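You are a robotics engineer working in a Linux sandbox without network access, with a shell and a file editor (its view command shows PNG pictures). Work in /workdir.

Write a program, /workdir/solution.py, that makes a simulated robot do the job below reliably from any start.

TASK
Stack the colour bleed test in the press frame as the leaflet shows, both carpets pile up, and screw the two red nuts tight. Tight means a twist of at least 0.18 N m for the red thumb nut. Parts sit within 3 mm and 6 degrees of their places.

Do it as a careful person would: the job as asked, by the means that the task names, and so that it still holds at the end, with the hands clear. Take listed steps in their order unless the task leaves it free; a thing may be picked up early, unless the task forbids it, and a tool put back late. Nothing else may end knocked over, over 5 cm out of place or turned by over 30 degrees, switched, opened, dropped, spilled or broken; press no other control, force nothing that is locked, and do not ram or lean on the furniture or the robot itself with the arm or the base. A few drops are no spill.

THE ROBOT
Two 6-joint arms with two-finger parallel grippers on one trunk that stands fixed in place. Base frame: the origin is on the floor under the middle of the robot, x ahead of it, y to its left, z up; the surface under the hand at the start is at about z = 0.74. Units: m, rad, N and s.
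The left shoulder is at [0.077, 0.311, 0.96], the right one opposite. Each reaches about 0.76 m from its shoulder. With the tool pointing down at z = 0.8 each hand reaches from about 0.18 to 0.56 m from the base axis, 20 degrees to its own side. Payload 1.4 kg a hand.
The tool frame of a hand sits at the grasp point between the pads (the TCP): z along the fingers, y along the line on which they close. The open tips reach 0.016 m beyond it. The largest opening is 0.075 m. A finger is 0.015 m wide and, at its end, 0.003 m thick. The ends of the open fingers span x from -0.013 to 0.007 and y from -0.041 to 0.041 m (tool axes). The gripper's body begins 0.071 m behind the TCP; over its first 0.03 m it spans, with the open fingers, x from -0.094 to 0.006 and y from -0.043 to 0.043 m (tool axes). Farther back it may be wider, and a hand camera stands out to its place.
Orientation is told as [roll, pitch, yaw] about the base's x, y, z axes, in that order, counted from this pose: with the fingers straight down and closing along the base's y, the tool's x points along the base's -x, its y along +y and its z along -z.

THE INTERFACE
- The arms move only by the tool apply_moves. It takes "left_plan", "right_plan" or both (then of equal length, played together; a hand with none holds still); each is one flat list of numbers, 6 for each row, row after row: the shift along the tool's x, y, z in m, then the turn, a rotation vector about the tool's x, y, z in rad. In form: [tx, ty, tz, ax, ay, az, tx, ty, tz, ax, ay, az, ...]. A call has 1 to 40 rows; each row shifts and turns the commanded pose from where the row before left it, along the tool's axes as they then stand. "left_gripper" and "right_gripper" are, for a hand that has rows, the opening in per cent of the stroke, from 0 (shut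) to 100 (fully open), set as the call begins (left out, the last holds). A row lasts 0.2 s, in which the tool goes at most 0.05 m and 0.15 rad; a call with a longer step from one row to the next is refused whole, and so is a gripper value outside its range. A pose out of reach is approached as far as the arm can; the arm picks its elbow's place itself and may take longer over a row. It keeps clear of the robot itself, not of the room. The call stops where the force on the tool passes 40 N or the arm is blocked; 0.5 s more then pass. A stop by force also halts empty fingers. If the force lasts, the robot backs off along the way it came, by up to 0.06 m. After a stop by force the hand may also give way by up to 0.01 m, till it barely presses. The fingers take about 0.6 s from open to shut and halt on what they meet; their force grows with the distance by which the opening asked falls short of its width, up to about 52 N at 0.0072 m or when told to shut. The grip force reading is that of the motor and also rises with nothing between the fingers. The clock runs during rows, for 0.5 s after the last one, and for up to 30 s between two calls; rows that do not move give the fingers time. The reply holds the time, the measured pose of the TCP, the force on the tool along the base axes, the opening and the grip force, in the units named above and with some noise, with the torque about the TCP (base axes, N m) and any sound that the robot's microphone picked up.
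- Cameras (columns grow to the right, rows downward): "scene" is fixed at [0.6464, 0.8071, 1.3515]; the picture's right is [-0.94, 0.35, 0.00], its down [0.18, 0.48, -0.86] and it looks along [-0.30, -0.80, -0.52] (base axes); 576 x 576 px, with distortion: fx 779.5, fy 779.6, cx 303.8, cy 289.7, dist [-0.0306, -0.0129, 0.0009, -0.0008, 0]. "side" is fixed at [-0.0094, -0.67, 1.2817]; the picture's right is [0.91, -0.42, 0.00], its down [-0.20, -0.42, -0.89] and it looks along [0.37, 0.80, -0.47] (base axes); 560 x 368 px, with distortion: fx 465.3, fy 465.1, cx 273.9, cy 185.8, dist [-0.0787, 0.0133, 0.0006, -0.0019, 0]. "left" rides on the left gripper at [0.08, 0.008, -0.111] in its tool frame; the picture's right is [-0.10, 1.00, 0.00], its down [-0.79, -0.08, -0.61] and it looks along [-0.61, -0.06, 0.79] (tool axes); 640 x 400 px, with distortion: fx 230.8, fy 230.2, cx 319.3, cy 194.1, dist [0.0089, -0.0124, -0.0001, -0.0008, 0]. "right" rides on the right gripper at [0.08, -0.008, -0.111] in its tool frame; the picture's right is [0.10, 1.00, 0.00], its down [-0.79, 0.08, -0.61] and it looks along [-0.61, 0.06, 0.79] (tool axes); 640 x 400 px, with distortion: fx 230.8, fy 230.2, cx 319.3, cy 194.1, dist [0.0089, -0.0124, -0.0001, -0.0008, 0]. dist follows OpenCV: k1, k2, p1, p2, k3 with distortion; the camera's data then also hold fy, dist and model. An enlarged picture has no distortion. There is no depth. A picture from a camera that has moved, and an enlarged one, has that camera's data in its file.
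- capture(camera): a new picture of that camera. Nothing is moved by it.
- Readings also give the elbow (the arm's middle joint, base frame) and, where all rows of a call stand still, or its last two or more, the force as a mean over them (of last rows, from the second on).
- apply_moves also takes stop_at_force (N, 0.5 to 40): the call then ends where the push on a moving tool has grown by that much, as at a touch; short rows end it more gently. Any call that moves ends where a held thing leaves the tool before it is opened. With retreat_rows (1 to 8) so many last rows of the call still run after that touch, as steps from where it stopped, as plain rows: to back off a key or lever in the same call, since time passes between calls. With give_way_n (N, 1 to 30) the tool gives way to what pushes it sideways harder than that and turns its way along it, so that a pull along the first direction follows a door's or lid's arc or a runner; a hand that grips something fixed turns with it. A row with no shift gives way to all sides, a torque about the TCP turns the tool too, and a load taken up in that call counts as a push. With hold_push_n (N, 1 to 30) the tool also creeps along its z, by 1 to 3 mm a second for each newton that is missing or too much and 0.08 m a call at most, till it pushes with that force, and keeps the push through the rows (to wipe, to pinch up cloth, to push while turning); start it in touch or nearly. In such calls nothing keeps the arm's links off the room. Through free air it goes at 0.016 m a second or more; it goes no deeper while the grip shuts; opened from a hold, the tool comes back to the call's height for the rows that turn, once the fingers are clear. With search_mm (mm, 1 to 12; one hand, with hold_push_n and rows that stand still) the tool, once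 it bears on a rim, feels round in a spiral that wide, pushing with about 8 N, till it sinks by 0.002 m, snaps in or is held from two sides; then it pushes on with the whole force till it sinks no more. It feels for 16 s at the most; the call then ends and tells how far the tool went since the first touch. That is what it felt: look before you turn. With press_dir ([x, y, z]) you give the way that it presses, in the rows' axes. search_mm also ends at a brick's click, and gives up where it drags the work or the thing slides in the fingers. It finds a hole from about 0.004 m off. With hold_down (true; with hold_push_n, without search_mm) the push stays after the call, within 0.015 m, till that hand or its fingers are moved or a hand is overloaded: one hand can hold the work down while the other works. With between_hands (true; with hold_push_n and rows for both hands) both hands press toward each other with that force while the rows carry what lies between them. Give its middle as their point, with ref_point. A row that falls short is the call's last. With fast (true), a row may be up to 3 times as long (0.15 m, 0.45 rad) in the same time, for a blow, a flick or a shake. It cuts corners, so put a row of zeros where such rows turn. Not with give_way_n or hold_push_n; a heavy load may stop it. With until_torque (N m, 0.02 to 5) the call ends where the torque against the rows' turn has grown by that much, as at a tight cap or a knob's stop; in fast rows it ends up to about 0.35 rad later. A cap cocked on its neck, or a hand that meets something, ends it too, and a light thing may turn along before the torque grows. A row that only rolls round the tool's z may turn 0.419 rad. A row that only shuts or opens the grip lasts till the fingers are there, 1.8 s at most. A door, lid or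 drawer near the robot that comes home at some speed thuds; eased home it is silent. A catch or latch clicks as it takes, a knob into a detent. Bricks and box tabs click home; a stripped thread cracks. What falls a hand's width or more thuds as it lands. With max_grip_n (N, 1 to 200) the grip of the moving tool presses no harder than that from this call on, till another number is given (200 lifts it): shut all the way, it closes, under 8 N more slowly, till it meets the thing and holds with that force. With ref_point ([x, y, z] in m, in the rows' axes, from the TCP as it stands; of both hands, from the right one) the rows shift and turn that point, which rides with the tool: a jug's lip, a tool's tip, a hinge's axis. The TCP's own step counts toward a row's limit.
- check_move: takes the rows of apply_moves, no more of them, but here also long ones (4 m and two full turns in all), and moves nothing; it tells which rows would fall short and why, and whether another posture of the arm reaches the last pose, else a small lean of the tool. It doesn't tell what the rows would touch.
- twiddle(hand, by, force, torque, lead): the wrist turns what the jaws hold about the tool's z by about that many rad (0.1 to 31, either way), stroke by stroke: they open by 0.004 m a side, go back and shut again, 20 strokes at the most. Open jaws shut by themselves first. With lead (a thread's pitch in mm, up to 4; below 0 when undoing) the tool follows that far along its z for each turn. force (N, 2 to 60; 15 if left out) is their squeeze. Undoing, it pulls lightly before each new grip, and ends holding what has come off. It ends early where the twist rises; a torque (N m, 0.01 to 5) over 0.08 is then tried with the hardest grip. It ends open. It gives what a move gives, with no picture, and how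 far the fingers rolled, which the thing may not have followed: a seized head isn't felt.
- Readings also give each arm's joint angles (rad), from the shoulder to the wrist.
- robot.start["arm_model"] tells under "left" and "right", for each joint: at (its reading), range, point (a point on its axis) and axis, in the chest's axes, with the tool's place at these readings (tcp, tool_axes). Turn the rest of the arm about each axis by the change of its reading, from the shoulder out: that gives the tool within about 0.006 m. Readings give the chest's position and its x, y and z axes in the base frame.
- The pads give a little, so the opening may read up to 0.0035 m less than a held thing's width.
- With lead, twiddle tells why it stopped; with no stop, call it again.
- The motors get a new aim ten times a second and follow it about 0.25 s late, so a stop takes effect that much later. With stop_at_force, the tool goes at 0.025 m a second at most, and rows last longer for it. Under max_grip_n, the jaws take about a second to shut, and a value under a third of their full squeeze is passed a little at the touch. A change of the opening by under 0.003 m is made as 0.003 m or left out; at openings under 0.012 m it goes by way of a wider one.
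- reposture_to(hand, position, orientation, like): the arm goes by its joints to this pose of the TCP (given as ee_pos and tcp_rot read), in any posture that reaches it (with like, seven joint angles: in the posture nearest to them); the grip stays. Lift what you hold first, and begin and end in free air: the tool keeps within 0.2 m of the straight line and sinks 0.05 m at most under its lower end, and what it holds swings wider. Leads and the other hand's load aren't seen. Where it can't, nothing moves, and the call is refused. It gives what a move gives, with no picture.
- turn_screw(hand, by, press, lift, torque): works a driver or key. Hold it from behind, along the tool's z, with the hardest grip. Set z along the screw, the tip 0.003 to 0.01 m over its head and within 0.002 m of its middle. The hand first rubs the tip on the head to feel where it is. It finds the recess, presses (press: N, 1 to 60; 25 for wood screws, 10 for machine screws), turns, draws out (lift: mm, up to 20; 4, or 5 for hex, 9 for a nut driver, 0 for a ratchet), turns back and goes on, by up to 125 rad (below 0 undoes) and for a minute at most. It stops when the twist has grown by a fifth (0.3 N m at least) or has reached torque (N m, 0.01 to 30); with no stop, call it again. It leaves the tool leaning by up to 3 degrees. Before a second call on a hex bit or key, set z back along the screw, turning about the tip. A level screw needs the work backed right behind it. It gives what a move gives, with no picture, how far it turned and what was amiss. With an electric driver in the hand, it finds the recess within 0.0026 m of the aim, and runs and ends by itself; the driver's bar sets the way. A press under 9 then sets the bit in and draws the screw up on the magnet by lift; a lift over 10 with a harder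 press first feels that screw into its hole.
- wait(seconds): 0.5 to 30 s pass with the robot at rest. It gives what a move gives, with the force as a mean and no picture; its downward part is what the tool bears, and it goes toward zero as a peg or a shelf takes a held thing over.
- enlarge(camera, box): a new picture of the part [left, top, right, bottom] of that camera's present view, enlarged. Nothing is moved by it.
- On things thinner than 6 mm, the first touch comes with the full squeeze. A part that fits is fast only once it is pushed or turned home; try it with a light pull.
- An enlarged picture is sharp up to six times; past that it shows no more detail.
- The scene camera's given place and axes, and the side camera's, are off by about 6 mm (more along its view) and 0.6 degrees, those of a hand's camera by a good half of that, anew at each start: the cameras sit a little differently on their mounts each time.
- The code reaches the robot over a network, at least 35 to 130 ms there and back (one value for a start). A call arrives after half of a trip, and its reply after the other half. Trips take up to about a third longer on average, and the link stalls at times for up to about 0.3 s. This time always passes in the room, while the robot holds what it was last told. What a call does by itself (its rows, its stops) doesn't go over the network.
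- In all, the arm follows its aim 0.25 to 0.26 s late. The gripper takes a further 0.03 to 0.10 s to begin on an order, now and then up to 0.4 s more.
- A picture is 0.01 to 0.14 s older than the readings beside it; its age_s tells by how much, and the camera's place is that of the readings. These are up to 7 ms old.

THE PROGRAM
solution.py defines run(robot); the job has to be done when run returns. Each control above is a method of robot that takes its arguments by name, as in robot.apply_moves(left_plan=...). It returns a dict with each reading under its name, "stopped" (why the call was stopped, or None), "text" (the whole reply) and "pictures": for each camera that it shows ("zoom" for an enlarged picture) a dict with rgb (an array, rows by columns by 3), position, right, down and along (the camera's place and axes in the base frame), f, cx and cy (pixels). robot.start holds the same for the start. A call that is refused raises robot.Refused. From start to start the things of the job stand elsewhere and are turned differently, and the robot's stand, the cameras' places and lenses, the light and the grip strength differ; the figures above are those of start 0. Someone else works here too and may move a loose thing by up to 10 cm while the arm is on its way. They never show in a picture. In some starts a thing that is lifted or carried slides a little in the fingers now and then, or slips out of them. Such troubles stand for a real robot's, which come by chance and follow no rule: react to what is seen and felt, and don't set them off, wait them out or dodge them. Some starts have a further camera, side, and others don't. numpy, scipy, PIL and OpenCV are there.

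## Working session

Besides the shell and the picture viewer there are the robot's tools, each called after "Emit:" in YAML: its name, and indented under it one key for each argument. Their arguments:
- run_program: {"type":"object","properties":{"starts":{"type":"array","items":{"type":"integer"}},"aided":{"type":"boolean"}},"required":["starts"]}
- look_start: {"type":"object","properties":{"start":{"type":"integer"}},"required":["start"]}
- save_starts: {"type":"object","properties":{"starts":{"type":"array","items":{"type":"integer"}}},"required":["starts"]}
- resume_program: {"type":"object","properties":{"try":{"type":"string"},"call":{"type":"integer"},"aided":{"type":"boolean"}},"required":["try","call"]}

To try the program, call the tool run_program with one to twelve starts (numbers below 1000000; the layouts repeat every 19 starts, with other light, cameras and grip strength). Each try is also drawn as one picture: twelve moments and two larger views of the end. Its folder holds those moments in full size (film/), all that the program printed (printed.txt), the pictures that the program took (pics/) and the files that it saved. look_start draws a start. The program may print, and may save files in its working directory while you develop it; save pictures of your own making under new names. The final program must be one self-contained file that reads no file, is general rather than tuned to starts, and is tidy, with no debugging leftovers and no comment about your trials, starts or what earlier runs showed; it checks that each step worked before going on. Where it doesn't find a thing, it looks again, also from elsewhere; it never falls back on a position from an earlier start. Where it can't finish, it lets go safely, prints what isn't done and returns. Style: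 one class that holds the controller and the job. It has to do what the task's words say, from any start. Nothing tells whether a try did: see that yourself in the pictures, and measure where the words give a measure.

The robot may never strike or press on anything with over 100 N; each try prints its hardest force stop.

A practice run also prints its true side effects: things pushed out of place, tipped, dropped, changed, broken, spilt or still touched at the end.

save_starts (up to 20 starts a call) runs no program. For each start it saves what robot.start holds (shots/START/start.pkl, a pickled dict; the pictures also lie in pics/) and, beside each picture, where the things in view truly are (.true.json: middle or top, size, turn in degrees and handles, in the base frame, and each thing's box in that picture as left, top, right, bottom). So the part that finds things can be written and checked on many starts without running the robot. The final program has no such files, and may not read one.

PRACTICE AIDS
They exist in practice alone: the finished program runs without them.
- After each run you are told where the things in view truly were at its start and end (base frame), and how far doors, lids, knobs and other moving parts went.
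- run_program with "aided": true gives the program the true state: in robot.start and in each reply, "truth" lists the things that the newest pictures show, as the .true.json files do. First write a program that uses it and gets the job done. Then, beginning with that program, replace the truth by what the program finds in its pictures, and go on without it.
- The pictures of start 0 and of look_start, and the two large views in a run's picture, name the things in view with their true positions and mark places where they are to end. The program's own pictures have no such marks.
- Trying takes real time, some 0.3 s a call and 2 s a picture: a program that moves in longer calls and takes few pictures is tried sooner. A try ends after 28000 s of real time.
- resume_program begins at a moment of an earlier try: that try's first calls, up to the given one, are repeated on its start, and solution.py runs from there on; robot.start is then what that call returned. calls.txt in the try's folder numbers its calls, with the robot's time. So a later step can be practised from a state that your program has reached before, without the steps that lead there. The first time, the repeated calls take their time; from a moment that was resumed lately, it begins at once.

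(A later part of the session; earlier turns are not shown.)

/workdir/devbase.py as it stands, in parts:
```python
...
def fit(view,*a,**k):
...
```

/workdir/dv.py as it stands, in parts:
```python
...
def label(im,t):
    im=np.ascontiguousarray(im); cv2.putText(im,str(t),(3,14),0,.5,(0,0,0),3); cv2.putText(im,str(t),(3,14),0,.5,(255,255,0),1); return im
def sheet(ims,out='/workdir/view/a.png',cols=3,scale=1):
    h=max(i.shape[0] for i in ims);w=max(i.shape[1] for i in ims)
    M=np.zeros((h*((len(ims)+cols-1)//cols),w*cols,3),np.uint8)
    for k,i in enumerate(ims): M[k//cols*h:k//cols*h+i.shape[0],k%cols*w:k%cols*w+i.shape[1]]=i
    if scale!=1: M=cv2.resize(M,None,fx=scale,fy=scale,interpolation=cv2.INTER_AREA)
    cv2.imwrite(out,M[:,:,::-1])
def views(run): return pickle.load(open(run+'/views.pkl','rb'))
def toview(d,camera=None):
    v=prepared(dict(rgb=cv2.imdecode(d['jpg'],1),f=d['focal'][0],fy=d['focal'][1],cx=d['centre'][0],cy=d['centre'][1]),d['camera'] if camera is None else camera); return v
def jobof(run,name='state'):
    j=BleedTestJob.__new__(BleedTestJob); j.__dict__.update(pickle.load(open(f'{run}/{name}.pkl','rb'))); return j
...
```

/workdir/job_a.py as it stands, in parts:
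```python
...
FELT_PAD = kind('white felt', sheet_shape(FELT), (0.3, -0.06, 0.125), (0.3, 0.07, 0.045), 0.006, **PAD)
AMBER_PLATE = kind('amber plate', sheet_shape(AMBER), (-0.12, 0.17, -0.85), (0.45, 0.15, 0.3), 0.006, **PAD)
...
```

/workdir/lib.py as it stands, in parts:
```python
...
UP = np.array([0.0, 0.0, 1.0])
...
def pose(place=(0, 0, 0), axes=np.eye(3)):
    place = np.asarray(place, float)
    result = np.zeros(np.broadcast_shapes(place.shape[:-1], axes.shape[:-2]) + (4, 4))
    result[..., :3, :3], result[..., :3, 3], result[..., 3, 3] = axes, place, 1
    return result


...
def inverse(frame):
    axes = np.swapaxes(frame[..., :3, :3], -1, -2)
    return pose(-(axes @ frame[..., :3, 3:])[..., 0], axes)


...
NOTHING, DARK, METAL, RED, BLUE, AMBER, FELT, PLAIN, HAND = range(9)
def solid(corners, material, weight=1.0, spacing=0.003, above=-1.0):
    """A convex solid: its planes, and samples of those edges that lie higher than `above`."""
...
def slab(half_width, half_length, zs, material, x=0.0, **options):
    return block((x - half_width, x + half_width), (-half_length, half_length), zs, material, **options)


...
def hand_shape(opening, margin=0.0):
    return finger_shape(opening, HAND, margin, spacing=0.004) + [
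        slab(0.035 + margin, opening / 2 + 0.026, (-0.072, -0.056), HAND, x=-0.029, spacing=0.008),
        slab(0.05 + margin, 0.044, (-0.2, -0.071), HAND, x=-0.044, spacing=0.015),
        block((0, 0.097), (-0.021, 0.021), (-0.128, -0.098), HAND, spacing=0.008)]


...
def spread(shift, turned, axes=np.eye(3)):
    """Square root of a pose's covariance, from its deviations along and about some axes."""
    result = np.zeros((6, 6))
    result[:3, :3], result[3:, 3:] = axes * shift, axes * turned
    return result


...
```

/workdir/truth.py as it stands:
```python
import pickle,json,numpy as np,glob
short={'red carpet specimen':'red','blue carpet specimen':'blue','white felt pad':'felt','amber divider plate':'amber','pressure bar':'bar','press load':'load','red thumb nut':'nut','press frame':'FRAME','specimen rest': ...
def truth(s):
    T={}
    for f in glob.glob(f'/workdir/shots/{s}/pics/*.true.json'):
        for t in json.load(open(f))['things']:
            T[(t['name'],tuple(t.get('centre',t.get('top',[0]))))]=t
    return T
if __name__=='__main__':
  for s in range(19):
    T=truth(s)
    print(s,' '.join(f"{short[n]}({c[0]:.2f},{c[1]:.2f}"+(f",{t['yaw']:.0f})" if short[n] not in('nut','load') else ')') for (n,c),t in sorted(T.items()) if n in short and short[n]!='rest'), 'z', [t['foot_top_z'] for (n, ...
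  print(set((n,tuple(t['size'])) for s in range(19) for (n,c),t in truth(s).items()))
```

Emit:
run_program:
  starts: [0,1,10]
  aided: true

```text
start 0: the program ran to its end; ended at 220 s after 172 calls; force stops 0; side effects: bl felt1 is still touched; bl felt1 does not stay where it was left; picture: runs/011_start0/film.png
truly, at the start (base frame, m): red carpet specimen middle [0.31, 0.208, 0.757], turned -81.0 degrees; white felt pad middle [0.385, 0.217, 0.755], turned -80.0 degrees; amber divider plate middle [0.418, -0.179, 0.755], turned -95.0 degrees; blue carpet specimen middle [0.343, -0.175, 0.757], turned -91.0 degrees; white felt pad middle [0.459, 0.227, 0.755], turned -85.0 degrees; pressure bar middle [0.217, 0.152, 0.754], turned -86.0 degrees; press load middle [0.219, -0.186, 0.771], turned -147.0 degrees; red thumb nut middle [0.473, 0.011, 0.75], turned 32.0 degrees; red thumb nut middle [0.258, -0.101, 0.75], turned 90.0 degrees; specimen rest middle [0.38, -0.177, 0.746], turned -93.0 degrees; blue tube plug middle [0.226, 0.453, 0.747], turned 1.0 degrees; blue tube plug middle [0.306, 0.453, 0.747], turned 1.0 degrees; press frame middle [0.385, 0.025, 0.783], turned -90.0 degrees; green tube plug middle [0.266, 0.633, 0.747], turned 1.0 degrees; green tube plug middle [0.186, 0.633, 0.747], turned 1.0 degrees; yellow tube plug middle [0.346, 0.633, 0.747], turned 1.0 degrees
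truly, at the end (base frame, m): red carpet specimen middle [0.386, 0.026, 0.76], turned -90.0 degrees; white felt pad middle [0.385, 0.217, 0.755], turned -80.0 degrees; amber divider plate middle [0.418, -0.179, 0.755], turned -95.0 degrees; blue carpet specimen middle [0.343, -0.175, 0.757], turned -91.0 degrees; white felt pad middle [0.384, 0.022, 0.78], turned -91.0 degrees; pressure bar middle [0.217, 0.152, 0.754], turned -86.0 degrees; press load middle [0.219, -0.186, 0.771], turned -147.0 degrees; red thumb nut middle [0.473, 0.011, 0.75], turned 32.0 degrees; red thumb nut middle [0.258, -0.101, 0.75], turned 90.0 degrees; press frame middle [0.385, 0.025, 0.783], turned -90.0 degrees; specimen rest middle [0.385, 0.217, 0.746], turned -83.0 degrees; specimen rest middle [0.38, -0.177, 0.746], turned -93.0 degrees; leaflet middle [0.649, -0.053, 0.873], turned -87.0 degrees; red carpet strip middle [0.075, -0.712, 0.788], turned -180.0 degrees; orange seal ring middle [0.22, -0.765, 0.748], turned -180.0 degrees; red carpet strip middle [0.075, -0.758, 0.788], turned -180.0 degrees
EXC Trouble('the white felt is not seen in the fingers')

start 1: the program ran to its end; ended at 159 s after 128 calls; force stops 0; side effects: bl red is still touched; picture: runs/011_start1/film.png
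truly, at the start (base frame, m): red carpet specimen middle [0.426, 0.209, 0.757], turned -83.0 degrees; white felt pad middle [0.501, 0.216, 0.755], turned -82.0 degrees; amber divider plate middle [0.578, -0.184, 0.755], turned -89.0 degrees; blue carpet specimen middle [0.503, -0.188, 0.757], turned -85.0 degrees; white felt pad middle [0.576, 0.223, 0.755], turned -87.0 degrees; pressure bar middle [0.31, 0.036, 0.754], turned -77.0 degrees; press load middle [0.557, -0.33, 0.771], turned -49.0 degrees; red thumb nut middle [0.333, -0.285, 0.75], turned -125.0 degrees; red thumb nut middle [0.38, -0.185, 0.75], turned -163.0 degrees; blue tube plug middle [0.326, 0.403, 0.747], turned 1.0 degrees; blue tube plug middle [0.406, 0.403, 0.747], turned 1.0 degrees; green tube plug middle [0.286, 0.583, 0.747], turned 1.0 degrees; green tube plug middle [0.366, 0.583, 0.747], turned 1.0 degrees; specimen rest middle [0.54, -0.186, 0.746], turned -87.0 degrees; yellow tube plug middle [0.446, 0.583, 0.747], turned 1.0 degrees; press frame middle [0.485, -0.025, 0.783], turned -90.0 degrees
truly, at the end (base frame, m): red carpet specimen middle [0.486, -0.021, 0.777], turned -90.0 degrees; white felt pad middle [0.501, 0.216, 0.755], turned -82.0 degrees; amber divider plate middle [0.578, -0.184, 0.755], turned -89.0 degrees; blue carpet specimen middle [0.503, -0.188, 0.757], turned -85.0 degrees; white felt pad middle [0.576, 0.223, 0.755], turned -87.0 degrees; pressure bar middle [0.31, 0.036, 0.754], turned -77.0 degrees; press load middle [0.557, -0.33, 0.771], turned -49.0 degrees; red thumb nut middle [0.333, -0.285, 0.75], turned -125.0 degrees; red thumb nut middle [0.38, -0.185, 0.75], turned -163.0 degrees; press frame middle [0.485, -0.025, 0.783],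 turned -90.0 degrees; specimen rest middle [0.54, -0.186, 0.746], turned -87.0 degrees; specimen rest middle [0.501, 0.216, 0.746], turned -85.0 degrees; leaflet middle [0.742, 0.05, 0.873], turned -94.0 degrees; red carpet strip middle [0.175, -0.762, 0.788], turned -180.0 degrees; blue tube plug middle [0.406, 0.403, 0.747], turned 1.0 degrees; cream carpet strip middle [0.085, -0.762, 0.788], turned -180.0 degrees
EXC Trouble('the red carpet is not seen in the fingers')

start 10: the program ran to its end; ended at 324 s after 256 calls; force stops 0; side effects: bl felt0 is still touched; picture: runs/011_start10/film.png
truly, at the start (base frame, m): red carpet specimen middle [0.413, 0.142, 0.757], turned -76.0 degrees; white felt pad middle [0.486, 0.158, 0.755], turned -75.0 degrees; amber divider plate middle [0.488, -0.194, 0.755], turned -93.0 degrees; blue carpet specimen middle [0.413, -0.193, 0.757], turned -89.0 degrees; white felt pad middle [0.559, 0.173, 0.755], turned -80.0 degrees; pressure bar middle [0.25, 0.097, 0.754], turned -86.0 degrees; press load middle [0.276, -0.198, 0.771], turned 44.0 degrees; red thumb nut middle [0.257, -0.03, 0.75], turned -82.0 degrees; red thumb nut middle [0.31, -0.128, 0.75], turned -14.0 degrees; blue tube plug middle [0.276, 0.403, 0.747], turned 1.0 degrees; blue tube plug middle [0.356, 0.403, 0.747], turned 1.0 degrees; green tube plug middle [0.236, 0.583, 0.747], turned 1.0 degrees; green tube plug middle [0.316, 0.583, 0.747], turned 1.0 degrees; yellow tube plug middle [0.396, 0.583, 0.747], turned 1.0 degrees; specimen rest middle [0.45, -0.194, 0.746], turned -91.0 degrees; press frame middle [0.435, -0.025, 0.783], turned -90.0 degrees
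truly, at the end (base frame, m): red carpet specimen middle [0.436, -0.024, 0.76], turned -90.0 degrees; white felt pad middle [0.486, 0.158, 0.755], turned -75.0 degrees; amber divider plate middle [0.436, -0.025, 0.774], turned -90.0 degrees; blue carpet specimen middle [0.435, -0.028, 0.789], turned -91.0 degrees; white felt pad middle [0.434, -0.026, 0.768], turned -90.0 degrees; pressure bar middle [0.25, 0.097, 0.754], turned -86.0 degrees; press load middle [0.276, -0.198, 0.771], turned 44.0 degrees; red thumb nut middle [0.257, -0.03, 0.75], turned -82.0 degrees; red thumb nut middle [0.31, -0.128, 0.75], turned -14.0 degrees; specimen rest middle [0.486, 0.158, 0.746], turned -78.0 degrees; press frame middle [0.435, -0.025, 0.783], turned -90.0 degrees; blue tube plug middle [0.356, 0.403, 0.747], turned 1.0 degrees; leaflet middle [0.738, 0.027, 0.873], turned -94.0 degrees; blue tube plug middle [0.276, 0.403, 0.747], turned 1.0 degrees; specimen rest middle [0.45, -0.194, 0.746], turned -91.0 degrees; red carpet strip middle [0.125, -0.762, 0.788], turned -180.0 degrees
EXC Trouble('the fingers did not close on the white felt')
```

```bash
cd /workdir && sed -n '/survey done/,$p' runs/011_start10/out.txt | cut -c1-170 | head -130; grep -c . runs/011_start10/out.txt; grep "fit.*frame" runs/011_start10/out.txt | head -24
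```

```text
survey done 96 [ 0.4375 -0.0295  0.7391] [[0.418, 0.147], [0.565, 0.18], [0.484, -0.201], [0.409, -0.198], [0.493, 0.159], [0.256, 0.096], [0.274, -0.207], [0.31, -0.135]
PART 0 red carpet left 1.344666830696157
    fit 99 red carpet 0.78 150 [  0.1 -13.9  -5.7  -2.1  -3.8 -17.1]
    step 100 err [ 2.5 -1.7  2.6 -5.  -8.6 -3.4] lag [ 2.3 -1.1  3. ] F [-1.4, 0.9, 0.1]
    fit 102 red carpet 0.69 150 [ 0.1  0.2  0.6 -1.4 -2.3 -0.8]
    step 103 err [ 0.6 -0.9  0.6 -2.3  0.6 -0.7] lag [ 2.5 -0.7  2.8] F [0.8, 0.5, 1.1]
    step 104 err [-0.  -0.5 -0.1 -2.3  0.6 -0.1] lag [ 2.4 -1.3  2.5] F [1.0, -0.1, 0.2]
    squeeze 105 0.0435 15.7
    fit 108 red carpet 0.67 102 [-0.  -0.2  1.3 -4.7 -2.5  0.2]
    fit 111 red carpet 0.78 100 [-0.   0.1 -0.   4.3  0.1  1.7]
    fit 111 press frame 0.83 226 [-0.8 -0.8  0.1 -0.9  1.5  1.1]
    step 112 err [ 0.8 -0.4  1.4  0.5 -2.   1.8] lag [0.9 1.1 2.8] F [-0.5, -0.5, 0.2]
    step 113 err [0.4 0.4 0.4 4.5 0.7 2.5] lag [1.2 1.6 3. ] F [-0.4, 0.0, 0.6]
    fit 115 red carpet 0.80 96 [-0.  -0.2 -0.1 -1.2 -0.1  0.7]
    fit 115 press frame 0.80 232 [ 0.1 -0.2  0.2 -1.  -0.6 -1.6]
    step 116 err [-0.5  0.5 -1.   6.   6.7  3.6] lag [-0.1  2.4  1.2] F [-0.9, 0.7, -0.2]
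    step 117 err [ 1.1 -0.2 -0.9 -0.1 -4.4  3. ] lag [1.1 2.2 0.6] F [3.6, -3.1, 0.2]
    step 118 err [-0.7 -1.9 -1.2 -1.7  1.2 -3.8] lag [ 0.2  0.1 -0.9] F [-5.0, 4.1, 0.7]
    step 119 err [-0.8 -1.7 -1.  -3.5  1.5 -5. ] lag [ 0.7 -0.1 -1.7] F [0.1, -0.9, -0.1]
    step 120 err [-0.6  0.5 -1.2  4.8  1.6 -2.9] lag [ 0.1  0.4 -2.9] F [2.9, -1.6, -1.1]
    step 121 err [-0.1 -0.1  3.   0.6 -2.9  2.8] lag [-1.1 -1.2  0.3] F [-1.4, 1.0, -1.0]
    fit 124 red carpet 0.74 92 [ 0.2 -0.  -0.1  1.4  1.5 -2.1]
    fit 124 press frame 0.83 247 [ 0.6  0.3 -0.1 -6.9 -1.   0.5]
    step 125 err [  0.7  -3.7   6.  -12.9  -1.9   0.1] lag [ 0.2 -2.2  4.8] F [-0.5, -0.4, 1.1]
    step 126 err [  0.9  -3.8   7.5 -15.8  -3.6  -1.2] lag [ 1.2 -5.2 11.1] F [0.3, -0.7, 2.8]
    fit 128 red carpet 0.78 31 [-0.3  2.6 -5.8 89.1 -1.5 -0.1]
    fit 128 press frame 0.82 246 [ 0.4  1.1 -0.6  7.2  0.8 -0. ]
  before release [ 0.2 -0.4  1.4 67.3 -5.9 -1. ]
    squeeze 130 0.0577 0.0
    fit 133 press frame 0.78 341 [-0.  -0.   0.2 13.5 -1.6 -0.1]
    fit 133 red carpet 0.72 88 [  0.3   0.3  -4.6 -10.2  -3.4  -0.8]
  SEAT 0.72 [ 0.5 -0.2 -3.1 57.1 -9.5 -1.6] call 133
PART 1 white felt left 1.2563492277133712
    fit 136 white felt 0.89 144 [ -0.1 -12.7  -1.2   6.8   2.1 -15.6]
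    step 137 err [-1.4  1.6 -2.2  0.2  6.2  4.8] lag [2.5 0.1 3.3] F [-0.8, -0.3, 0.3]
    fit 139 white felt 0.88 144 [ 0.3 -1.3  0.1 -2.8  0.9 -1.2]
    step 140 err [-0.4  2.1 -1.1  1.   0.4  3.9] lag [1.9 1.7 2. ] F [-1.5, 0.0, 0.4]
    step 141 err [-0.9  0.  -0.5  1.7  4.8 -0.5] lag [1.2 1.2 2. ] F [-0.9, 0.2, -0.1]
    squeeze 142 0.0391 10.7
    fit 145 white felt 0.82 89 [  1.6  -3.1  -1.  -29.2 -12.3   8.4]
    fit 148 white felt 0.83 90 [  1.4   3.9   3.9  31.6   7.5 -10.2]
    fit 148 press frame 0.79 238 [-0.7 -0.5  0.7 -2.3 -0.8  0.8]
    step 149 err [ 1.3  1.7 -2.9  6.6  3.4 -0.7] lag [ 1.3  1.2 -0.3] F [-1.9, 1.9, 0.5]
    step 150 err [ 1.6 -0.9  2.1  1.5 -2.1 -2.7] lag [ 2.8 -0.   2.4] F [0.1, -0.1, -0.5]
    fit 152 white felt 0.76 89 [-0.3 -0.4 -0.3 -2.9  4.  -0. ]
    fit 152 press frame 0.83 250 [-0.3 -0.2  0.2 -1.3  1.  -2.2]
    step 153 err [ 1.  -0.9  0.6 -2.5 -0.1  6.2] lag [2.6 0.2 2.2] F [0.9, 0.8, 1.1]
    step 154 err [-0.5  0.7 -2.6 -1.2 -0.6  2.2] lag [ 2.   0.6 -0.3] F [1.5, -1.1, 0.3]
    step 155 err [-1.4  0.8 -2.4  2.7  3.   1. ] lag [ 0.6  1.3 -2.8] F [-5.0, 4.5, -0.2]
    step 156 err [ 0.5 -1.2  2.6 -0.2  0.3  0. ] lag [ 1.2  0.1 -0.2] F [-5.2, 4.3, -0.1]
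    step 157 err [ 0.3 -0.8  1.  -0.4 -1.3  1.3] lag [ 1.9 -0.2  0.9] F [1.0, -0.5, 2.1]
    step 158 err [ 0.6 -1.1  3.1 -4.3 -6.4 -5.5] lag [ 3.3 -0.1  3.5] F [2.6, -2.8, -0.2]
    fit 161 white felt 0.78 80 [-0.1 -0.3 -0.1 -4.6  0.1  0.6]
    fit 161 press frame 0.77 250 [ 0.5  0.2 -0.6 -1.6 -1.6 -0.2]
    step 162 err [ 1.2 -1.4  2.7 -5.1 -1.2 -2.1] lag [ 3.1 -0.8  4.7] F [0.1, -0.4, 1.5]
    step 163 err [ 1.5 -1.2  5.5 -3.6 -2.8 -0.7] lag [ 3.9 -2.3  9.7] F [2.2, -0.6, 3.8]
    fit 165 white felt 0.81 51 [ -1.   -0.1  -2.3 -32.3  -1.7   6.9]
    fit 165 press frame 0.85 246 [-0.   0.3 -0.8  1.2  1.3  1.4]
  before release [ -0.9  -0.6   3.1 -36.5  -5.7   2. ]
    squeeze 167 0.058 0.0
    fit 170 press frame 0.78 336 [ 1.   0.4  0.1  4.6 -2.1  1.6]
    fit 170 white felt 0.84 112 [-0.2  1.4 -1.7  9.4  0.8  0. ]
  SEAT 0.84 [ -1.2   0.7   1.4 -27.1  -4.7   1.9] call 170
PART 2 amber plate right 1.5315919363647539
    fit 174 amber plate 0.81 150 [  4.   -0.1   0.1 -17.6   7.9 -32.6]
    step 175 err [ 0.3  0.7  1.2  8.  -4.6 11.1] lag [-0.6  0.1  1.4] F [-0.3, 0.0, 1.4]
    fit 177 amber plate 0.81 150 [-0.1  0.4 -1.  -0.1 -4.1  2.1]
    step 178 err [ 2.3  1.1  2.1  5.8 -3.6  1.4] lag [1.8 1.1 3.3] F [2.0, -0.8, 1.7]
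    step 179 err [-0.7 -0.3 -1.1 -8.  -0.1 -0.5] lag [0.7 0.6 1.6] F [-0.7, -0.1, 0.9]
    squeeze 180 0.0435 15.1
    fit 184 amber plate 0.86 107 [-0.2  0.3 -0.4  6.7  4.3  4.2]
    fit 187 amber plate 0.87 106 [ 0.1  0.9 -0.7  0.3  1.2  4.3]
    fit 187 press frame 0.76 253 [-1.3 -0.6  0.6 -1.1  5.9 -6.1]
    step 188 err [-0.7 -1.5 -0.3  1.   2.5  7.2] lag [ 0.1 -2.3  1. ] F [-2.8, -2.1, 0.5]
    step 189 err [ 0.8 -0.   0.6  3.7  0.7 -3.1] lag [ 0.9 -1.9  1.7] F [-1.4, -1.4, 0.9]
    fit 191 amber plate 0.85 99 [-0.1 -0.4  0.7 11.1  4.3 -2.1]
    fit 191 press frame 0.81 265 [ 0.   0.6  0.7  3.3 -0.3  2.4]
    step 192 err [-0.3  0.8 -0.4 -0.6  0.8 -0.4] lag [ 0.3 -0.9  1.2] F [-0.2, -0.3, 1.4]
    step 193 err [-0.6  1.2  0.9  0.6 -0.3 -0.6] lag [ 0.5 -0.5  2.6] F [-1.6, -0.3, 0.7]
    step 194 err [-0.2  0.9  0.6 -0.6 -1.  -1.1] lag [-0.3  0.8  2.7] F [0.8, 0.8, 0.4]
    step 195 err [-0.3  1.1  0.5 -0.7 -1.   0.6] lag [-0.2  1.3  3.2] F [0.2, -0.9, 0.9]
    step 196 err [-0.8  1.1 -0.1 -1.  -0.7  1.9] lag [-0.5  1.9  3.2] F [0.4, 0.2, 0.4]
    step 197 err [-1.4  1.1 -0.8 -1.3 -0.7  5.9] lag [-1.2  2.1  2.3] F [0.4, 0.3, 0.6]
    fit 199 amber plate 0.60 79 [ 0.2 -0.3 -0.  -4.3  0.2 -4.4]
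    fit 199 press frame 0.76 286 [-0.  -0.4 -0.7 -4.7 -0.7  0.5]
    step 200 err [-0.1  0.6  1.4 -0.  -3.2  1.7] lag [-0.8  2.   4. ] F [-1.3, 0.7, -0.7]
    step 201 err [ 0.1  0.6  3.9  0.  -3.2  1.7] lag [-0.7  2.5  7.6] F [0.1, -0.3, 2.0]
    fit 203 amber plate 0.86 65 [ 0.1 -0.2 -0.4 11.7 -2.1  0.5]
    fit 203 press frame 0.81 270 [-0.3  0.  -0.8 -8.5 -1.   3.3]
  before release [ 0.5  0.   4.  20.1 -4.2 -1.7]
    squeeze 205 0.0584 0.0
    fit 208 press frame 0.76 359 [ 0.3  0.4  0.3  4.6  1.6 -2.8]
    fit 208 amber plate 0.85 114 [ 0.6 -1.1 -3.8 -6.  -2.1 -5.2]
  SEAT 0.85 [ 1.1 -1.1  0.2 14.2 -6.4 -6.9] call 208
PART 3 blue carpet right 1.4272011831966425
    fit 212 blue carpet 0.70 150 [  2.5   3.9  -5.8   5.7  -6.6 -32.8]
    step 213 err [ 0.9 -0.   0.5  4.  -0.9 10.3] lag [ 3.2 -0.2  1.7] F [-0.8, 0.1, 1.6]
    fit 215 blue carpet 0.68 150 [ 0.   0.9  0.5 -2.3  4.6  0.7]
    step 216 err [-1.4 -1.6 -1.1  4.6  0.8 -6.6] lag [ 1.1 -0.3  0.1] F [-4.8, -1.6, 1.7]
    step 217 err [-2.6 -0.9 -0.2  3.9  7.  -7. ] lag [-1.2 -0.9  0.1] F [-0.3, -0.4, 0.6]
    step 218 err [ 1.5  0.8 -0.3  4.9 -1.3 -1.7] lag [ 0.1 -0.3 -0.3] F [-0.7, 0.1, -0.5]
    step 219 err [ 0.3 -0.1 -1.2 -4.1 -2.2  2.1] lag [ 0.9 -0.2 -1. ] F [2.2, -0.4, -0.5]
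    squeeze 220 0.0437 16.5
    fit 223 blue carpet 0.64 102 [-0.  -0.3  1.1 -3.9  1.9  2.6]
    fit 226 blue carpet 0.80 100 [-0.1  0.4 -0.5 -2.   5.5  2.5]
    fit 226 press frame 0.79 237 [ 0.5 -0.1  1.6  7.6  0.4 -2.2]
    step 227 err [ 0.7 -0.6  0.9 -4.2 -0.1  0.3] lag [ 1.7 -0.3  3.1] F [0.0, -0.3, 0.6]
    step 228 err [ 0.3 -0.9 -1.  -4.3  0.1  0.8] lag [ 2.1 -1.2  1.9] F [4.1, 2.5, 0.1]
    fit 230 blue carpet 0.74 97 [-0.1  0.3  0.1  8.2  1.8 -0.8]
    fit 230 press frame 0.77 262 [-0.7 -0.3 -0.5 -0.1 -0.7  1.3]
    step 231 err [-0.5 -0.3 -2.6  5.8  1.2 -2.5] lag [ 0.9 -1.  -0.7] F [2.5, 0.5, 0.3]
    step 232 err [ 0.8  1.2  4.1  8.8 -5.1 -1. ] lag [1.7 0.  3.6] F [-3.7, -2.8, 0.1]
    fit 234 blue carpet 0.71 94 [ 0.1  0.3 -0.3  2.6  2.9  1.1]
    fit 234 press frame 0.76 270 [ 0.   0.1 -0.1 -1.5  0.1  0.5]
    step 235 err [-0.3  1.3  7.   6.7  1.8  2.7] lag [1.2 0.4 9.6] F [-1.2, -1.3, 2.6]
    step 236 err [ 0.2  1.7  5.7  6.7 -1.9 -5. ] lag [ 2.3  0.9 13.9] F [-2.8, -1.9, 4.6]
    fit 239 blue carpet 0.64 74 [ -0.   -3.2   0.2 -59.    2.4  -0.8]
    fit 239 press frame 0.74 287 [ 0.3 -0.1 -1.9 -6.5 -1.4 -0. ]
  before release [  0.1  -2.    7.3 -47.    1.2  -7.9]
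    squeeze 241 0.0575 0.1
    fit 244 press frame 0.77 323 [-0.1  0.3  1.2 -0.7  1.2  1.2]
    fit 244 blue carpet 0.72 124 [  0.1  -2.3  -4.  -22.9   3.1  -1.6]
  SEAT 0.72 [  0.2  -4.3   3.3 -69.9   3.9  -9.5] call 244
PART 4 white felt left 1.5423168427197518
    fit 248 white felt 0.89 144 [-1.7 -6.6 -0.8  5.   1.6 -0.8]
    step 249 err [ 2.3 -0.2  1.6 -4.2 -6.1 -2.8] lag [3.  1.  2.7] F [-3.7, 1.3, 1.1]
    fit 251 white felt 0.88 144 [-0.4 -0.  -0.4 -0.7 -0.6  0.2]
    step 252 err [ 0.8 -1.8  2.3 -3.  -2.6  3. ] lag [ 2.7 -0.5  4.3] F [-0.7, -0.1, 0.2]
    step 253 err [-1.2 -1.2 -1.2 -1.9  1.4  3.2] lag [ 1.4 -1.2  2.6] F [-0.1, 0.2, 1.0]
    step 254 err [-1.1 -1.  -1.1 -0.1  0.1 -7.7] lag [ 0.7 -1.   1.6] F [-1.2, -0.2, -0.5]
172
    fit 5 press frame 0.84 416 [ -1.4   7.7   6.8 -17.7  38.8 -48.1]
    fit 5 press frame 0.46 518 [-32.8   4.4 -27.7 -60.7  94.5  25.5]
    fit 5 press frame 0.84 415 [ -4.6 -30.7   7.3 -14.   39.9  23.2]
    fit 5 press frame 0.43 457 [ 26.3 -32.4   1.7 -42.6 -18.  -87. ]
    fit 8 press frame 0.82 477 [ 5.1  9.1 -4.2 24.   0.8  2.1]
    fit 13 press frame 0.84 454 [-0.5  1.7  2.9 -3.1  3.4 -0.7]
    fit 19 press frame 0.85 366 [ 1.6  4.2  0.1  0.5 -3.2  2.6]
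    fit 24 press frame 0.80 367 [ 0.3  0.9  0.2 -7.3  4.7  2. ]
    fit 27 press frame 0.86 343 [  1.5  -4.1   1.1 -10.8   3.8  -7.7]
    fit 30 press frame 0.83 338 [ 2.3  1.4  0.  -6.   7.8  5.3]
    fit 33 press frame 0.85 357 [-0.7 -0.9  0.2 -3.3  6.9  0.8]
    fit 50 press frame 0.80 429 [-4.5 -9.6 13.8 36.   7.8 44.8]
    fit 50 press frame 0.37 403 [ -19.2    0.2  -36.2   21.8  -20.9 -189.2]
    fit 50 press frame 0.25 389 [ -8.5 -23.5 -16.1  39.7  -4.  137.5]
    fit 50 press frame 0.25 422 [  2.9  -1.9 -14.1  -8.4  -8.8 -39.7]
    fit 53 press frame 0.81 467 [-0.1 -2.6 -7.5  0.4  3.3  3.2]
    fit 59 press frame 0.82 474 [-1.3 -0.6  1.  -4.2 -7.5 -2.6]
    fit 64 press frame 0.83 439 [ 3.2  0.5  2.4  5.9 16.8 -2.7]
    fit 69 press frame 0.85 373 [-0.4  0.9  0.4 -1.2  6.5 -1.2]
    fit 72 press frame 0.78 351 [-3.2 -2.9 -2.4  9.5  7.4  3.3]
    fit 76 press frame 0.81 279 [ 0.8  2.9 -0.7  1.8  1.  -1.6]
    fit 79 press frame 0.83 331 [ 0.1 -1.7 -0.4 -3.7  6.5 -0.6]
    fit 82 press frame 0.83 368 [-0.2  0.9  0.4 -1.5  3.9 -2.5]
    fit 111 press frame 0.83 226 [-0.8 -0.8  0.1 -0.9  1.5  1.1]
```

```bash
cd /workdir && cat > vs.py <<'E'
import sys
from dv import *
run=sys.argv[1]; ns=[int(a) for a in sys.argv[2:] if a.isdigit()]; opt=dict(a.split('=') for a in sys.argv[2:] if '=' in a)
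V={d['n']:d for d in views(run)} if opt.get('raw') else None
import os
if os.path.exists('view/a.png'): os.remove('view/a.png')
sheet([label(cv2.imdecode(V[n]['jpg'],1),n) if V else cv2.imread(f'{run}/v{n:04d}.jpg')[:,:,::-1] for n in ns],cols=int(opt.get('c',2)),scale=float(opt.get('s',1)))
E
python vs.py runs/011_start10 124 128 145 148 165 239
```

```text
(no output)
```

View /workdir/view/a.png

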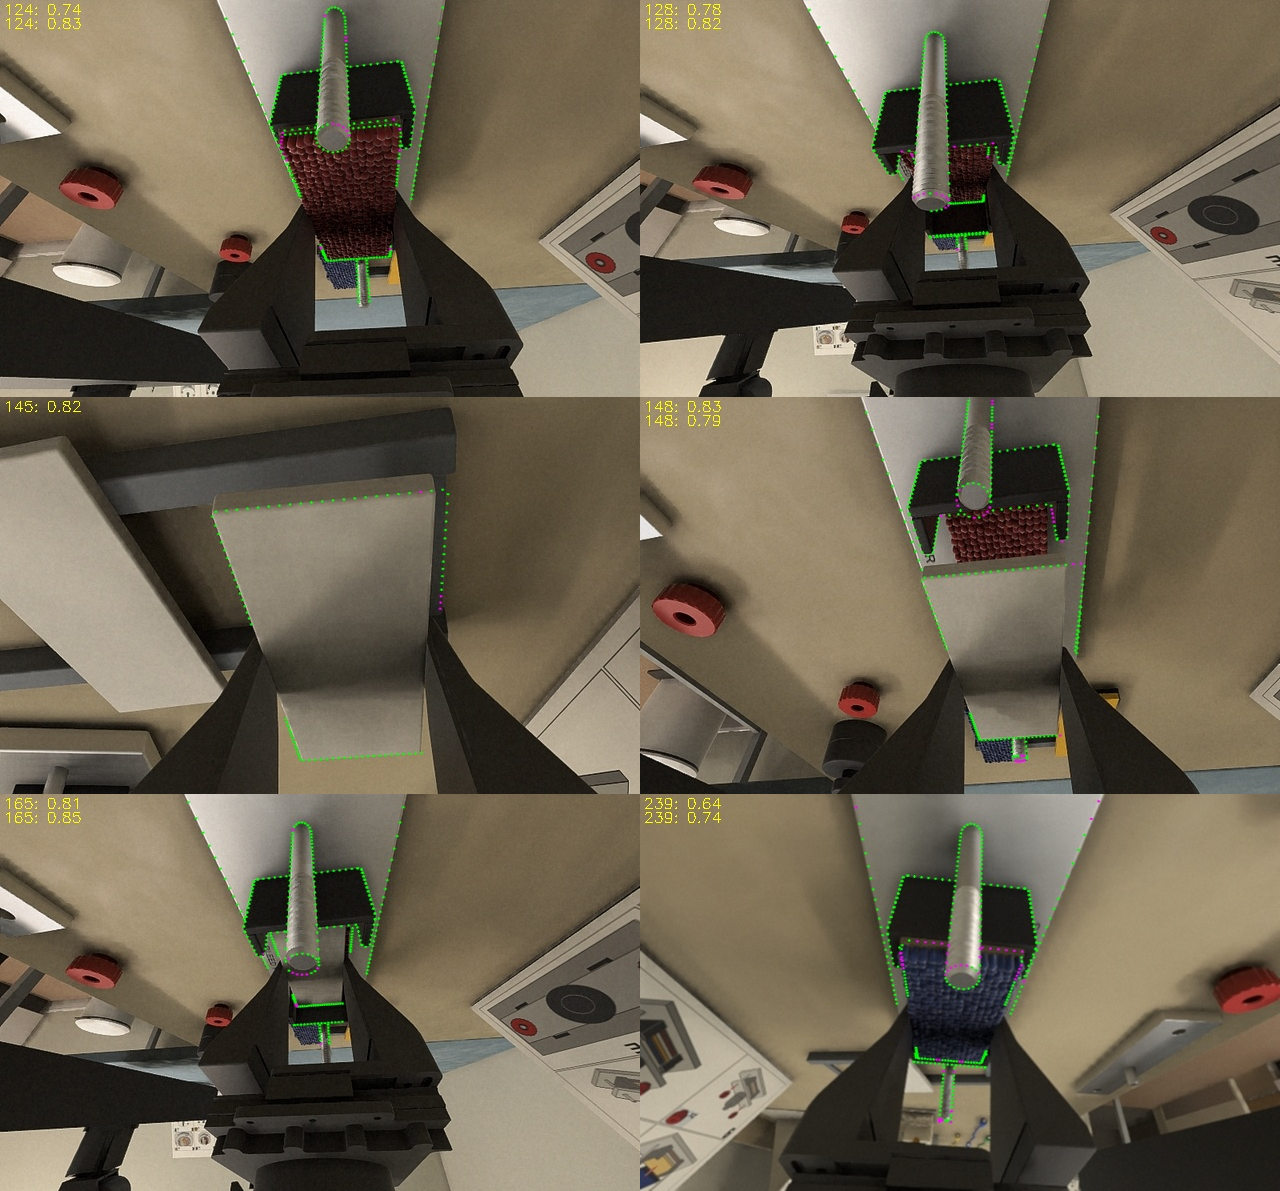

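```bash
cd /workdir && rm view/a.png; python - <<'E'
from dv import *
V={d['n']:d for d in views('runs/011_start10')}
ims=[]
for n in (102,108,215,223):
    im=cv2.imread(f'runs/011_start10/v{n:04d}.jpg')[:,:,::-1]
    ims.append(cv2.resize(np.clip(im[20:397,160:480]*1.4,0,255).astype(np.uint8),None,fx=1.5,fy=1.5,interpolation=cv2.INTER_CUBIC))
sheet(ims,cols=2)
E
sed -n '/survey done/,$p' runs/011_start1/out.txt | cut -c1-150 | head -24;  sed -n '/survey done/,$p' runs/011_start0/out.txt | cut -c1-150 | head -64
```

```text
survey done 97 [ 0.4728 -0.021   0.7403] [[0.412, 0.216], [0.487, 0.222], [0.562, -0.18], [0.49, -0.183], [0.562, 0.228], [0.298, 0.039], [0.547, -0.3
PART 0 red carpet left 1.3446668306961571
    fit 100 red carpet 0.75 150 [ 0.9 -7.  -6.   9.1 -8.8 21.1]
    step 101 err [ 2.7 -0.2  1.1 -5.4  4.9 -6.5] lag [1.4 0.5 3.8] F [-0.7, 0.8, 0.4]
    fit 103 red carpet 0.69 150 [-0.5 -0.3  0.6 -1.9 -1.1 -0.3]
    step 104 err [ 1.3 -1.3  0.3 -6.2 -0.1  1.3] lag [ 1.1 -0.8  3.4] F [0.2, 1.1, 1.0]
    step 105 err [ 0.7 -1.2 -0.1 -2.1 -1.6  0.9] lag [ 1.7 -1.4  3.2] F [0.4, 0.4, 0.3]
    squeeze 106 0.0436 13.9
    fit 109 red carpet 0.66 94 [-0.2 -0.6  1.5 -3.  -0.4  2.3]
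    fit 112 red carpet 0.79 94 [-0.  -0.4 -0.5 -0.8 -3.2  2.1]
    fit 112 press frame 0.81 245 [ 0.1 -0.7  1.3 -8.8 -1.   1. ]
    step 113 err [ 0.2  0.4 -1.4  5.3 -1.1  1.1] lag [-0.6  1.8 -2.6] F [7.1, -4.4, -0.1]
    step 114 err [ 0.8  0.4  0.5  5.4 -2.2  0.5] lag [-0.   1.8 -2. ] F [1.5, -1.3, 0.8]
    fit 116 red carpet 0.78 91 [-0.  -0.1 -0.1  0.3 -2.5  1.2]
    fit 116 press frame 0.78 250 [ 0.2 -0.   0.2 -2.1 -0.3  1.1]
    step 117 err [-1.3 -1.1 -1.  -0.2  1.1 -1.7] lag [-1.7  2.2 -3.3] F [-1.3, 0.5, -0.8]
    step 118 err [-0.6 -1.8  2.1 -2.3 -2.3 -1.4] lag [-1.7  1.1 -0.8] F [0.1, -0.6, -0.7]
    step 119 err [ 0.2 -0.7  0.6 -2.5 -3.  -1.3] lag [-1.6  0.4 -0.6] F [3.9, -3.1, -0.4]
    step 120 err [ 0.1 -0.1 -0.6 -2.2 -1.5  0. ] lag [-1.6  0.2 -1.1] F [6.1, -4.4, -0.8]
    step 121 err [ 0.9 -0.4  4.1 -3.6 -5.  -0.2] lag [-0.6  0.1  3.2] F [-3.6, 2.3, -0.1]
    fit 123 red carpet 0.67 88 [-0.  -0.2 -0.1 -0.7  0.6 -3.3]
    fit 123 press frame 0.79 242 [-0.4  0.  -0.9 -0.4  0.5  0.7]
    step 124 err [ 2.  -0.9 19.2 -7.6 -5.6 -6.6] lag [-0.  -0.5 21.4] F [-1.2, 0.9, 5.7]
    step 125 err [ 1.8 -1.2  8.9 -7.2 -3.   0.8] lag [ 0.9 -3.3 26.5] F [-3.1, 3.0, 7.3]
survey done 102 [0.3841 0.0378 0.7419] [[0.301, 0.216], [0.451, 0.237], [0.421, -0.168], [0.346, -0.165], [0.376, 0.228], [0.211, 0.162], [0.22, -0.17
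PART 0 red carpet left 1.3446668306961571
    fit 105 red carpet 0.77 150 [ 5.2 -1.2 -3.5 -0.4 -2.5  3.2]
    step 106 err [ 2.1 -0.6  0.3  1.2 -2.5  4.2] lag [ 1.2 -1.   1.2] F [-0.8, -0.6, 0.5]
    fit 108 red carpet 0.71 150 [ 0.1 -0.5 -0.3  0.2 -2.8  0.2]
    step 109 err [ 1.4 -0.7  0.1 -0.2 -1.4  0.2] lag [ 1.2 -1.6  1.4] F [0.0, 0.1, 1.2]
    step 110 err [-0.8 -0.2  0.4  0.3  1.  -1.3] lag [ 0.2 -1.4  1.7] F [-0.4, -0.3, 1.7]
    squeeze 111 0.0436 15.0
    fit 114 red carpet 0.67 99 [-0.2  0.2  0.1  0.9  1.3 -0.8]
    fit 117 red carpet 0.81 96 [-0.1 -0.2 -0.2 -1.6 -0.8  0.3]
    fit 117 press frame 0.82 241 [ 0.  -0.7 -0.2 -5.  -2.4 -0.4]
    step 118 err [ 1.5 -0.1  0.5  0.5  1.8  2. ] lag [ 0.3 -0.9  1.5] F [0.5, 0.4, 0.5]
    step 119 err [0.5 0.  0.4 0.5 1.8 2.6] lag [ 0.4 -1.1  1.8] F [-0.5, -0.6, 0.3]
    fit 121 red carpet 0.79 94 [  0.2   0.1  -4.1 -45.4  -3.4  -2.6]
    fit 121 press frame 0.80 256 [-0.1 -0.8 -0.6 -3.9  1.2 -0.4]
    step 122 err [-1.3  0.4 -2.3 -0.7  4.2 -4.5] lag [-1.7 -0.2 -0.5] F [-1.5, 0.5, -0.8]
    step 123 err [ 0.5 -0.5  0.8  2.1 -0.5  2.1] lag [-1.2 -0.8  0.3] F [-4.3, 3.9, 0.3]
    step 124 err [ 0.7 -1.3  0.4  0.1 -1.3  1.1] lag [ 0.3 -1.1  0.7] F [2.4, -2.2, -0.5]
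    step 125 err [-0.6 -0.3 -1.7  2.6  1.8  0.8] lag [-0.5 -0.8 -1.3] F [0.6, -0.1, -2.4]
    step 126 err [-1.6  0.5 -2.   5.7  5.7 -0.7] lag [-1.9 -0.5 -3.3] F [-0.2, 0.1, -1.1]
    step 127 err [ 1.1 -1.7  4.1 -7.  -5.1  0.7] lag [-0.5 -1.9  1.2] F [1.2, -1.5, -0.2]
    fit 129 red carpet 0.70 95 [-0.1 -0.3 -0.2 -3.6  1.9  0. ]
    fit 129 press frame 0.82 271 [ 0.4  0.6 -0.  -0.6 -0.   2. ]
    step 130 err [  2.3  -3.4   3.5 -14.1  -7.9  -0.7] lag [ 0.6 -4.3  3.6] F [0.5, 0.0, 1.7]
    step 131 err [  2.3  -2.6   1.1 -11.5  -7.4   2.9] lag [ 1.4 -7.6  4.1] F [-2.2, 1.3, 0.7]
    fit 133 red carpet 0.74 23 [-0.5  0.7 -0.1  5.2 -1.2 -4.2]
    fit 133 press frame 0.80 251 [ 0.3  0.8 -0.4 -4.   3.4 -0.5]
  before release [  0.1  -2.5   1.3  -3.9 -12.6  -4.4]
    squeeze 135 0.0584 0.0
    fit 138 press frame 0.81 363 [-0.3 -0.8  0.6  7.  -2.5 -0. ]
    fit 138 red carpet 0.71 85 [ 0.4 -0.  -4.3 -2.8 -4.8  1.3]
  SEAT 0.71 [  0.4  -2.5  -3.   -6.8 -17.3  -3.1] call 138
PART 1 white felt left 1.2420737620239408
    fit 141 white felt 0.89 144 [2.8 5.6 0.2 4.1 0.3 6.4]
    step 142 err [-1.4 -1.7 -1.3  4.5  5.5 -5.5] lag [-1.5 -2.5  0.9] F [-0.4, 0.0, 0.7]
    fit 144 white felt 0.88 144 [ 0.3 -0.1 -0.4 -0.6 -1.   0.1]
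    step 145 err [-0.2 -0.6 -0.7  3.8  7.1 -1.4] lag [-1.8 -2.   0.4] F [3.1, -2.0, -0.6]
    step 146 err [ 1.3 -0.6  0.8  1.4 -8.2 -0.8] lag [-0.9 -2.4  1.2] F [1.0, -0.1, 0.0]
    step 147 err [-0.3  0.8 -1.2 -1.8  2.3  2. ] lag [-0.7 -1.7  0.1] F [-2.0, 0.8, 0.4]
    squeeze 148 0.0396 11.0
    fit 152 white felt 0.83 92 [  2.1   0.9   0.  -20.2  -1.    7.8]
    fit 156 white felt 0.82 93 [ 0.4  0.7  1.   9.5  2.6 -4.8]
    fit 156 press frame 0.77 256 [-0.6  0.3 -0.7  0.1 -0.4 -0.9]
    step 157 err [ 2.  -1.   1.1  0.1  0.8  0.3] lag [ 0.8 -0.8  2.4] F [0.7, -0.8, 1.2]
    step 158 err [ 1.3 -0.3  0.2  1.1  1.   2.2] lag [ 0.9 -2.   2.3] F [0.5, -0.9, 0.2]
    fit 160 white felt 0.76 92 [-0.4  0.  -0.3 -0.7 -0.   5.1]
    fit 160 press frame 0.81 257 [ 0.3 -0.2  0.1 -2.3  0.9  0.1]
    step 161 err [ 1.5 -1.2  0.6 -0.7 -4.3  6.1] lag [ 1.4 -2.5  2.9] F [0.3, -0.1, 0.1]
    step 162 err [-0.7  0.3 -1.2  1.   0.1  1.6] lag [ 0.7 -1.6  1.3] F [1.2, -0.5, -0.2]
    step 163 err [-1.   0.4 -1.5  1.   2.1 -0.5] lag [-0.4 -1.3 -0.2] F [-3.1, 3.6, -1.2]
    step 164 err [-0.8  0.3 -0.3  2.4  1.8 -0.1] lag [-0.3 -0.8 -0.2] F [-0.4, 0.3, 0.5]
    step 165 err [ 0.2 -0.5  1.3  1.3  0.7 -1.8] lag [-0.3 -1.6  1. ] F [2.1, -0.8, -0.8]
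    step 166 err [ 1.8 -1.7  4.3 -4.3 -6.9 -3.5] lag [ 1.2 -2.6  4.8] F [2.0, -1.2, 4.1]
    fit 168 white felt 0.81 91 [ -0.4  -1.2  -1.7 -29.5  -2.3   2.5]
    fit 168 press frame 0.79 260 [-0.4 -0.2 -0.7 -0.1  1.2 -0.9]
    step 169 err [  2.1  -2.4   8.7 -23.6  -5.2  -1.2] lag [ 1.9 -4.9 12.8] F [-1.2, 2.3, 5.2]
    step 170 err [  2.4  -1.6  10.6  -1.3 -10.5   2. ] lag [ 4.2 -6.5 21.5] F [-0.8, -0.5, 7.9]
    fit 172 white felt 0.46 64 [-2.3  1.1  1.2 19.7 -0.6  2.4]
Traceback (most recent call last):
  File "solution.py", line 1007, in guarded
    try: body(job)
         ~~~~^^^^^
  File "solution.py", line 1019, in body
    s.bring_over(h,seat,entry); s.lower(h,seat,entry); say('  before release',(offset(inverse(s.frame)@s.place_of(t),seat)*1e3).round(1))
```

View /workdir/view/a.png

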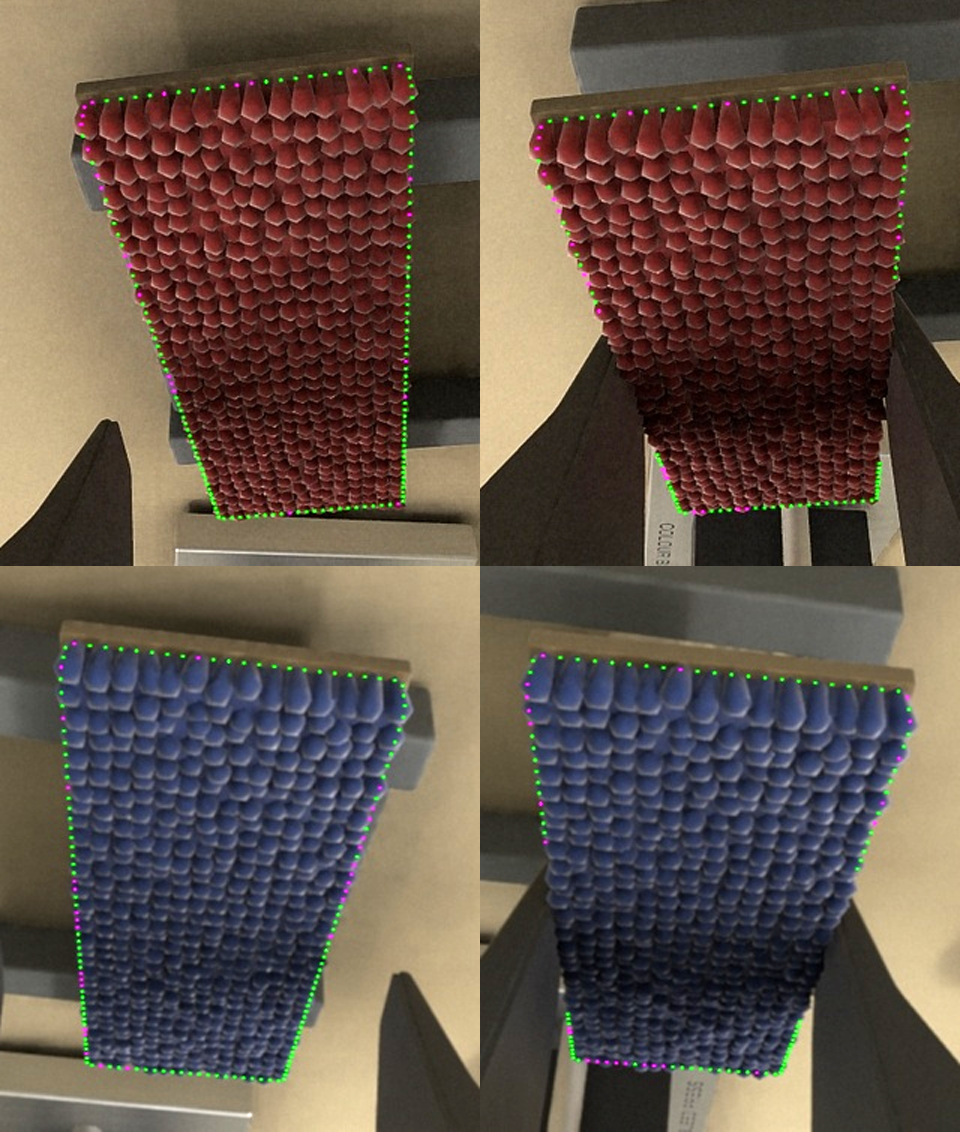

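```bash
cd /workdir && cat > t19.py <<'E'
from dv import *
import re
np.set_printoptions(precision=1)
def carpet(c,hw,hl,z0=.0035,z1=.009,d=0): return [solid([(sx*w,sy*l,z) for sx in(1,-1) for sy in(1,-1) for w,l,z in((hw,hl+d,z0),(hw,hl,z1))],c,spacing=.002),slab(.022,.05,(0,z0),PLAIN,weight=0)]
cases=[]
for run in glob.glob('runs/011_*'):
    j=jobof(run,'survey'); V={d['n']:d for d in views(run)}; txt=open(run+'/out.txt').read()
    for m in re.finditer(r'PART (\d).*\n +fit (\d+).*\n.*\n +fit (\d+)',txt):
        i=int(m[1])
        for n in m.groups()[1:]:
            d=V[int(n)]; v=toview(d); cases.append((i,v,j.things[i].pose,[(hand_shape(d['opening'],.0015),d['tool'])]))
def test(idx,shape):
    out=[]
    for i,v,p,o in cases:
        if i in idx:
            m=fit(v,shape(i),p,o,spread([.006,.006,.004],[.03,.03,.06])); m=fit(v,shape(i),m.pose,o,spread([.002,.002,.004],[.03,.03,.02]))
            t=inverse(m.pose)@v.camera; up=m.pose[:3,2]; hd=t[:2,3]/np.linalg.norm(t[:2,3]); rv=(inverse(m.pose)[:3,:3]@UP)[:2]
            out.append([m.score*100,(m.pose[2,3]-.752)*1e3,rv@hd*1e3])
    out=np.array(out); return out.mean(0),out.std(0)
print('felt',test((1,4),lambda i:FELT_PAD.shape),'amber',test((2,),lambda i:AMBER_PLATE.shape))
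for hw in(.0208,.0212,.0216):
  for hl in(.0482,.0488,.0494):
    print(hw,hl,test((0,3),lambda i:carpet(RED if i==0 else BLUE,hw,hl)))
E
python t19.py
```

```text
felt (array([88.5, -0.7,  5. ]), array([0.7, 0.6, 1.1])) amber (array([77. ,  0.2, 18.8]), array([1.4, 0.6, 5.3]))
0.0208 0.0482 (array([72.8,  0.4, 11. ]), array([3.5, 1. , 9.3]))
0.0208 0.0488 (array([72.5,  0.2, 21.1]), array([3.7, 0.9, 8.8]))
0.0208 0.0494 (array([71.9,  0.1, 30.3]), array([3.9, 0.9, 9.2]))
0.0212 0.0482 (array([72.5, -1.3, -3.8]), array([3.9, 0.9, 9. ]))
0.0212 0.0488 (array([72.9, -1.5,  5.7]), array([3.4, 0.9, 9.3]))
0.0212 0.0494 (array([72.9, -1.7, 15.3]), array([3.4, 0.9, 8.9]))
0.0216 0.0482 (array([ 71.4,  -3. , -18.6]), array([4. , 0.9, 9.1]))
0.0216 0.0488 (array([72.2, -3.2, -8.6]), array([3.6, 1. , 9.2]))
0.0216 0.0494 (array([73.1, -3.4,  0.9]), array([3.2, 1. , 8.9]))
```

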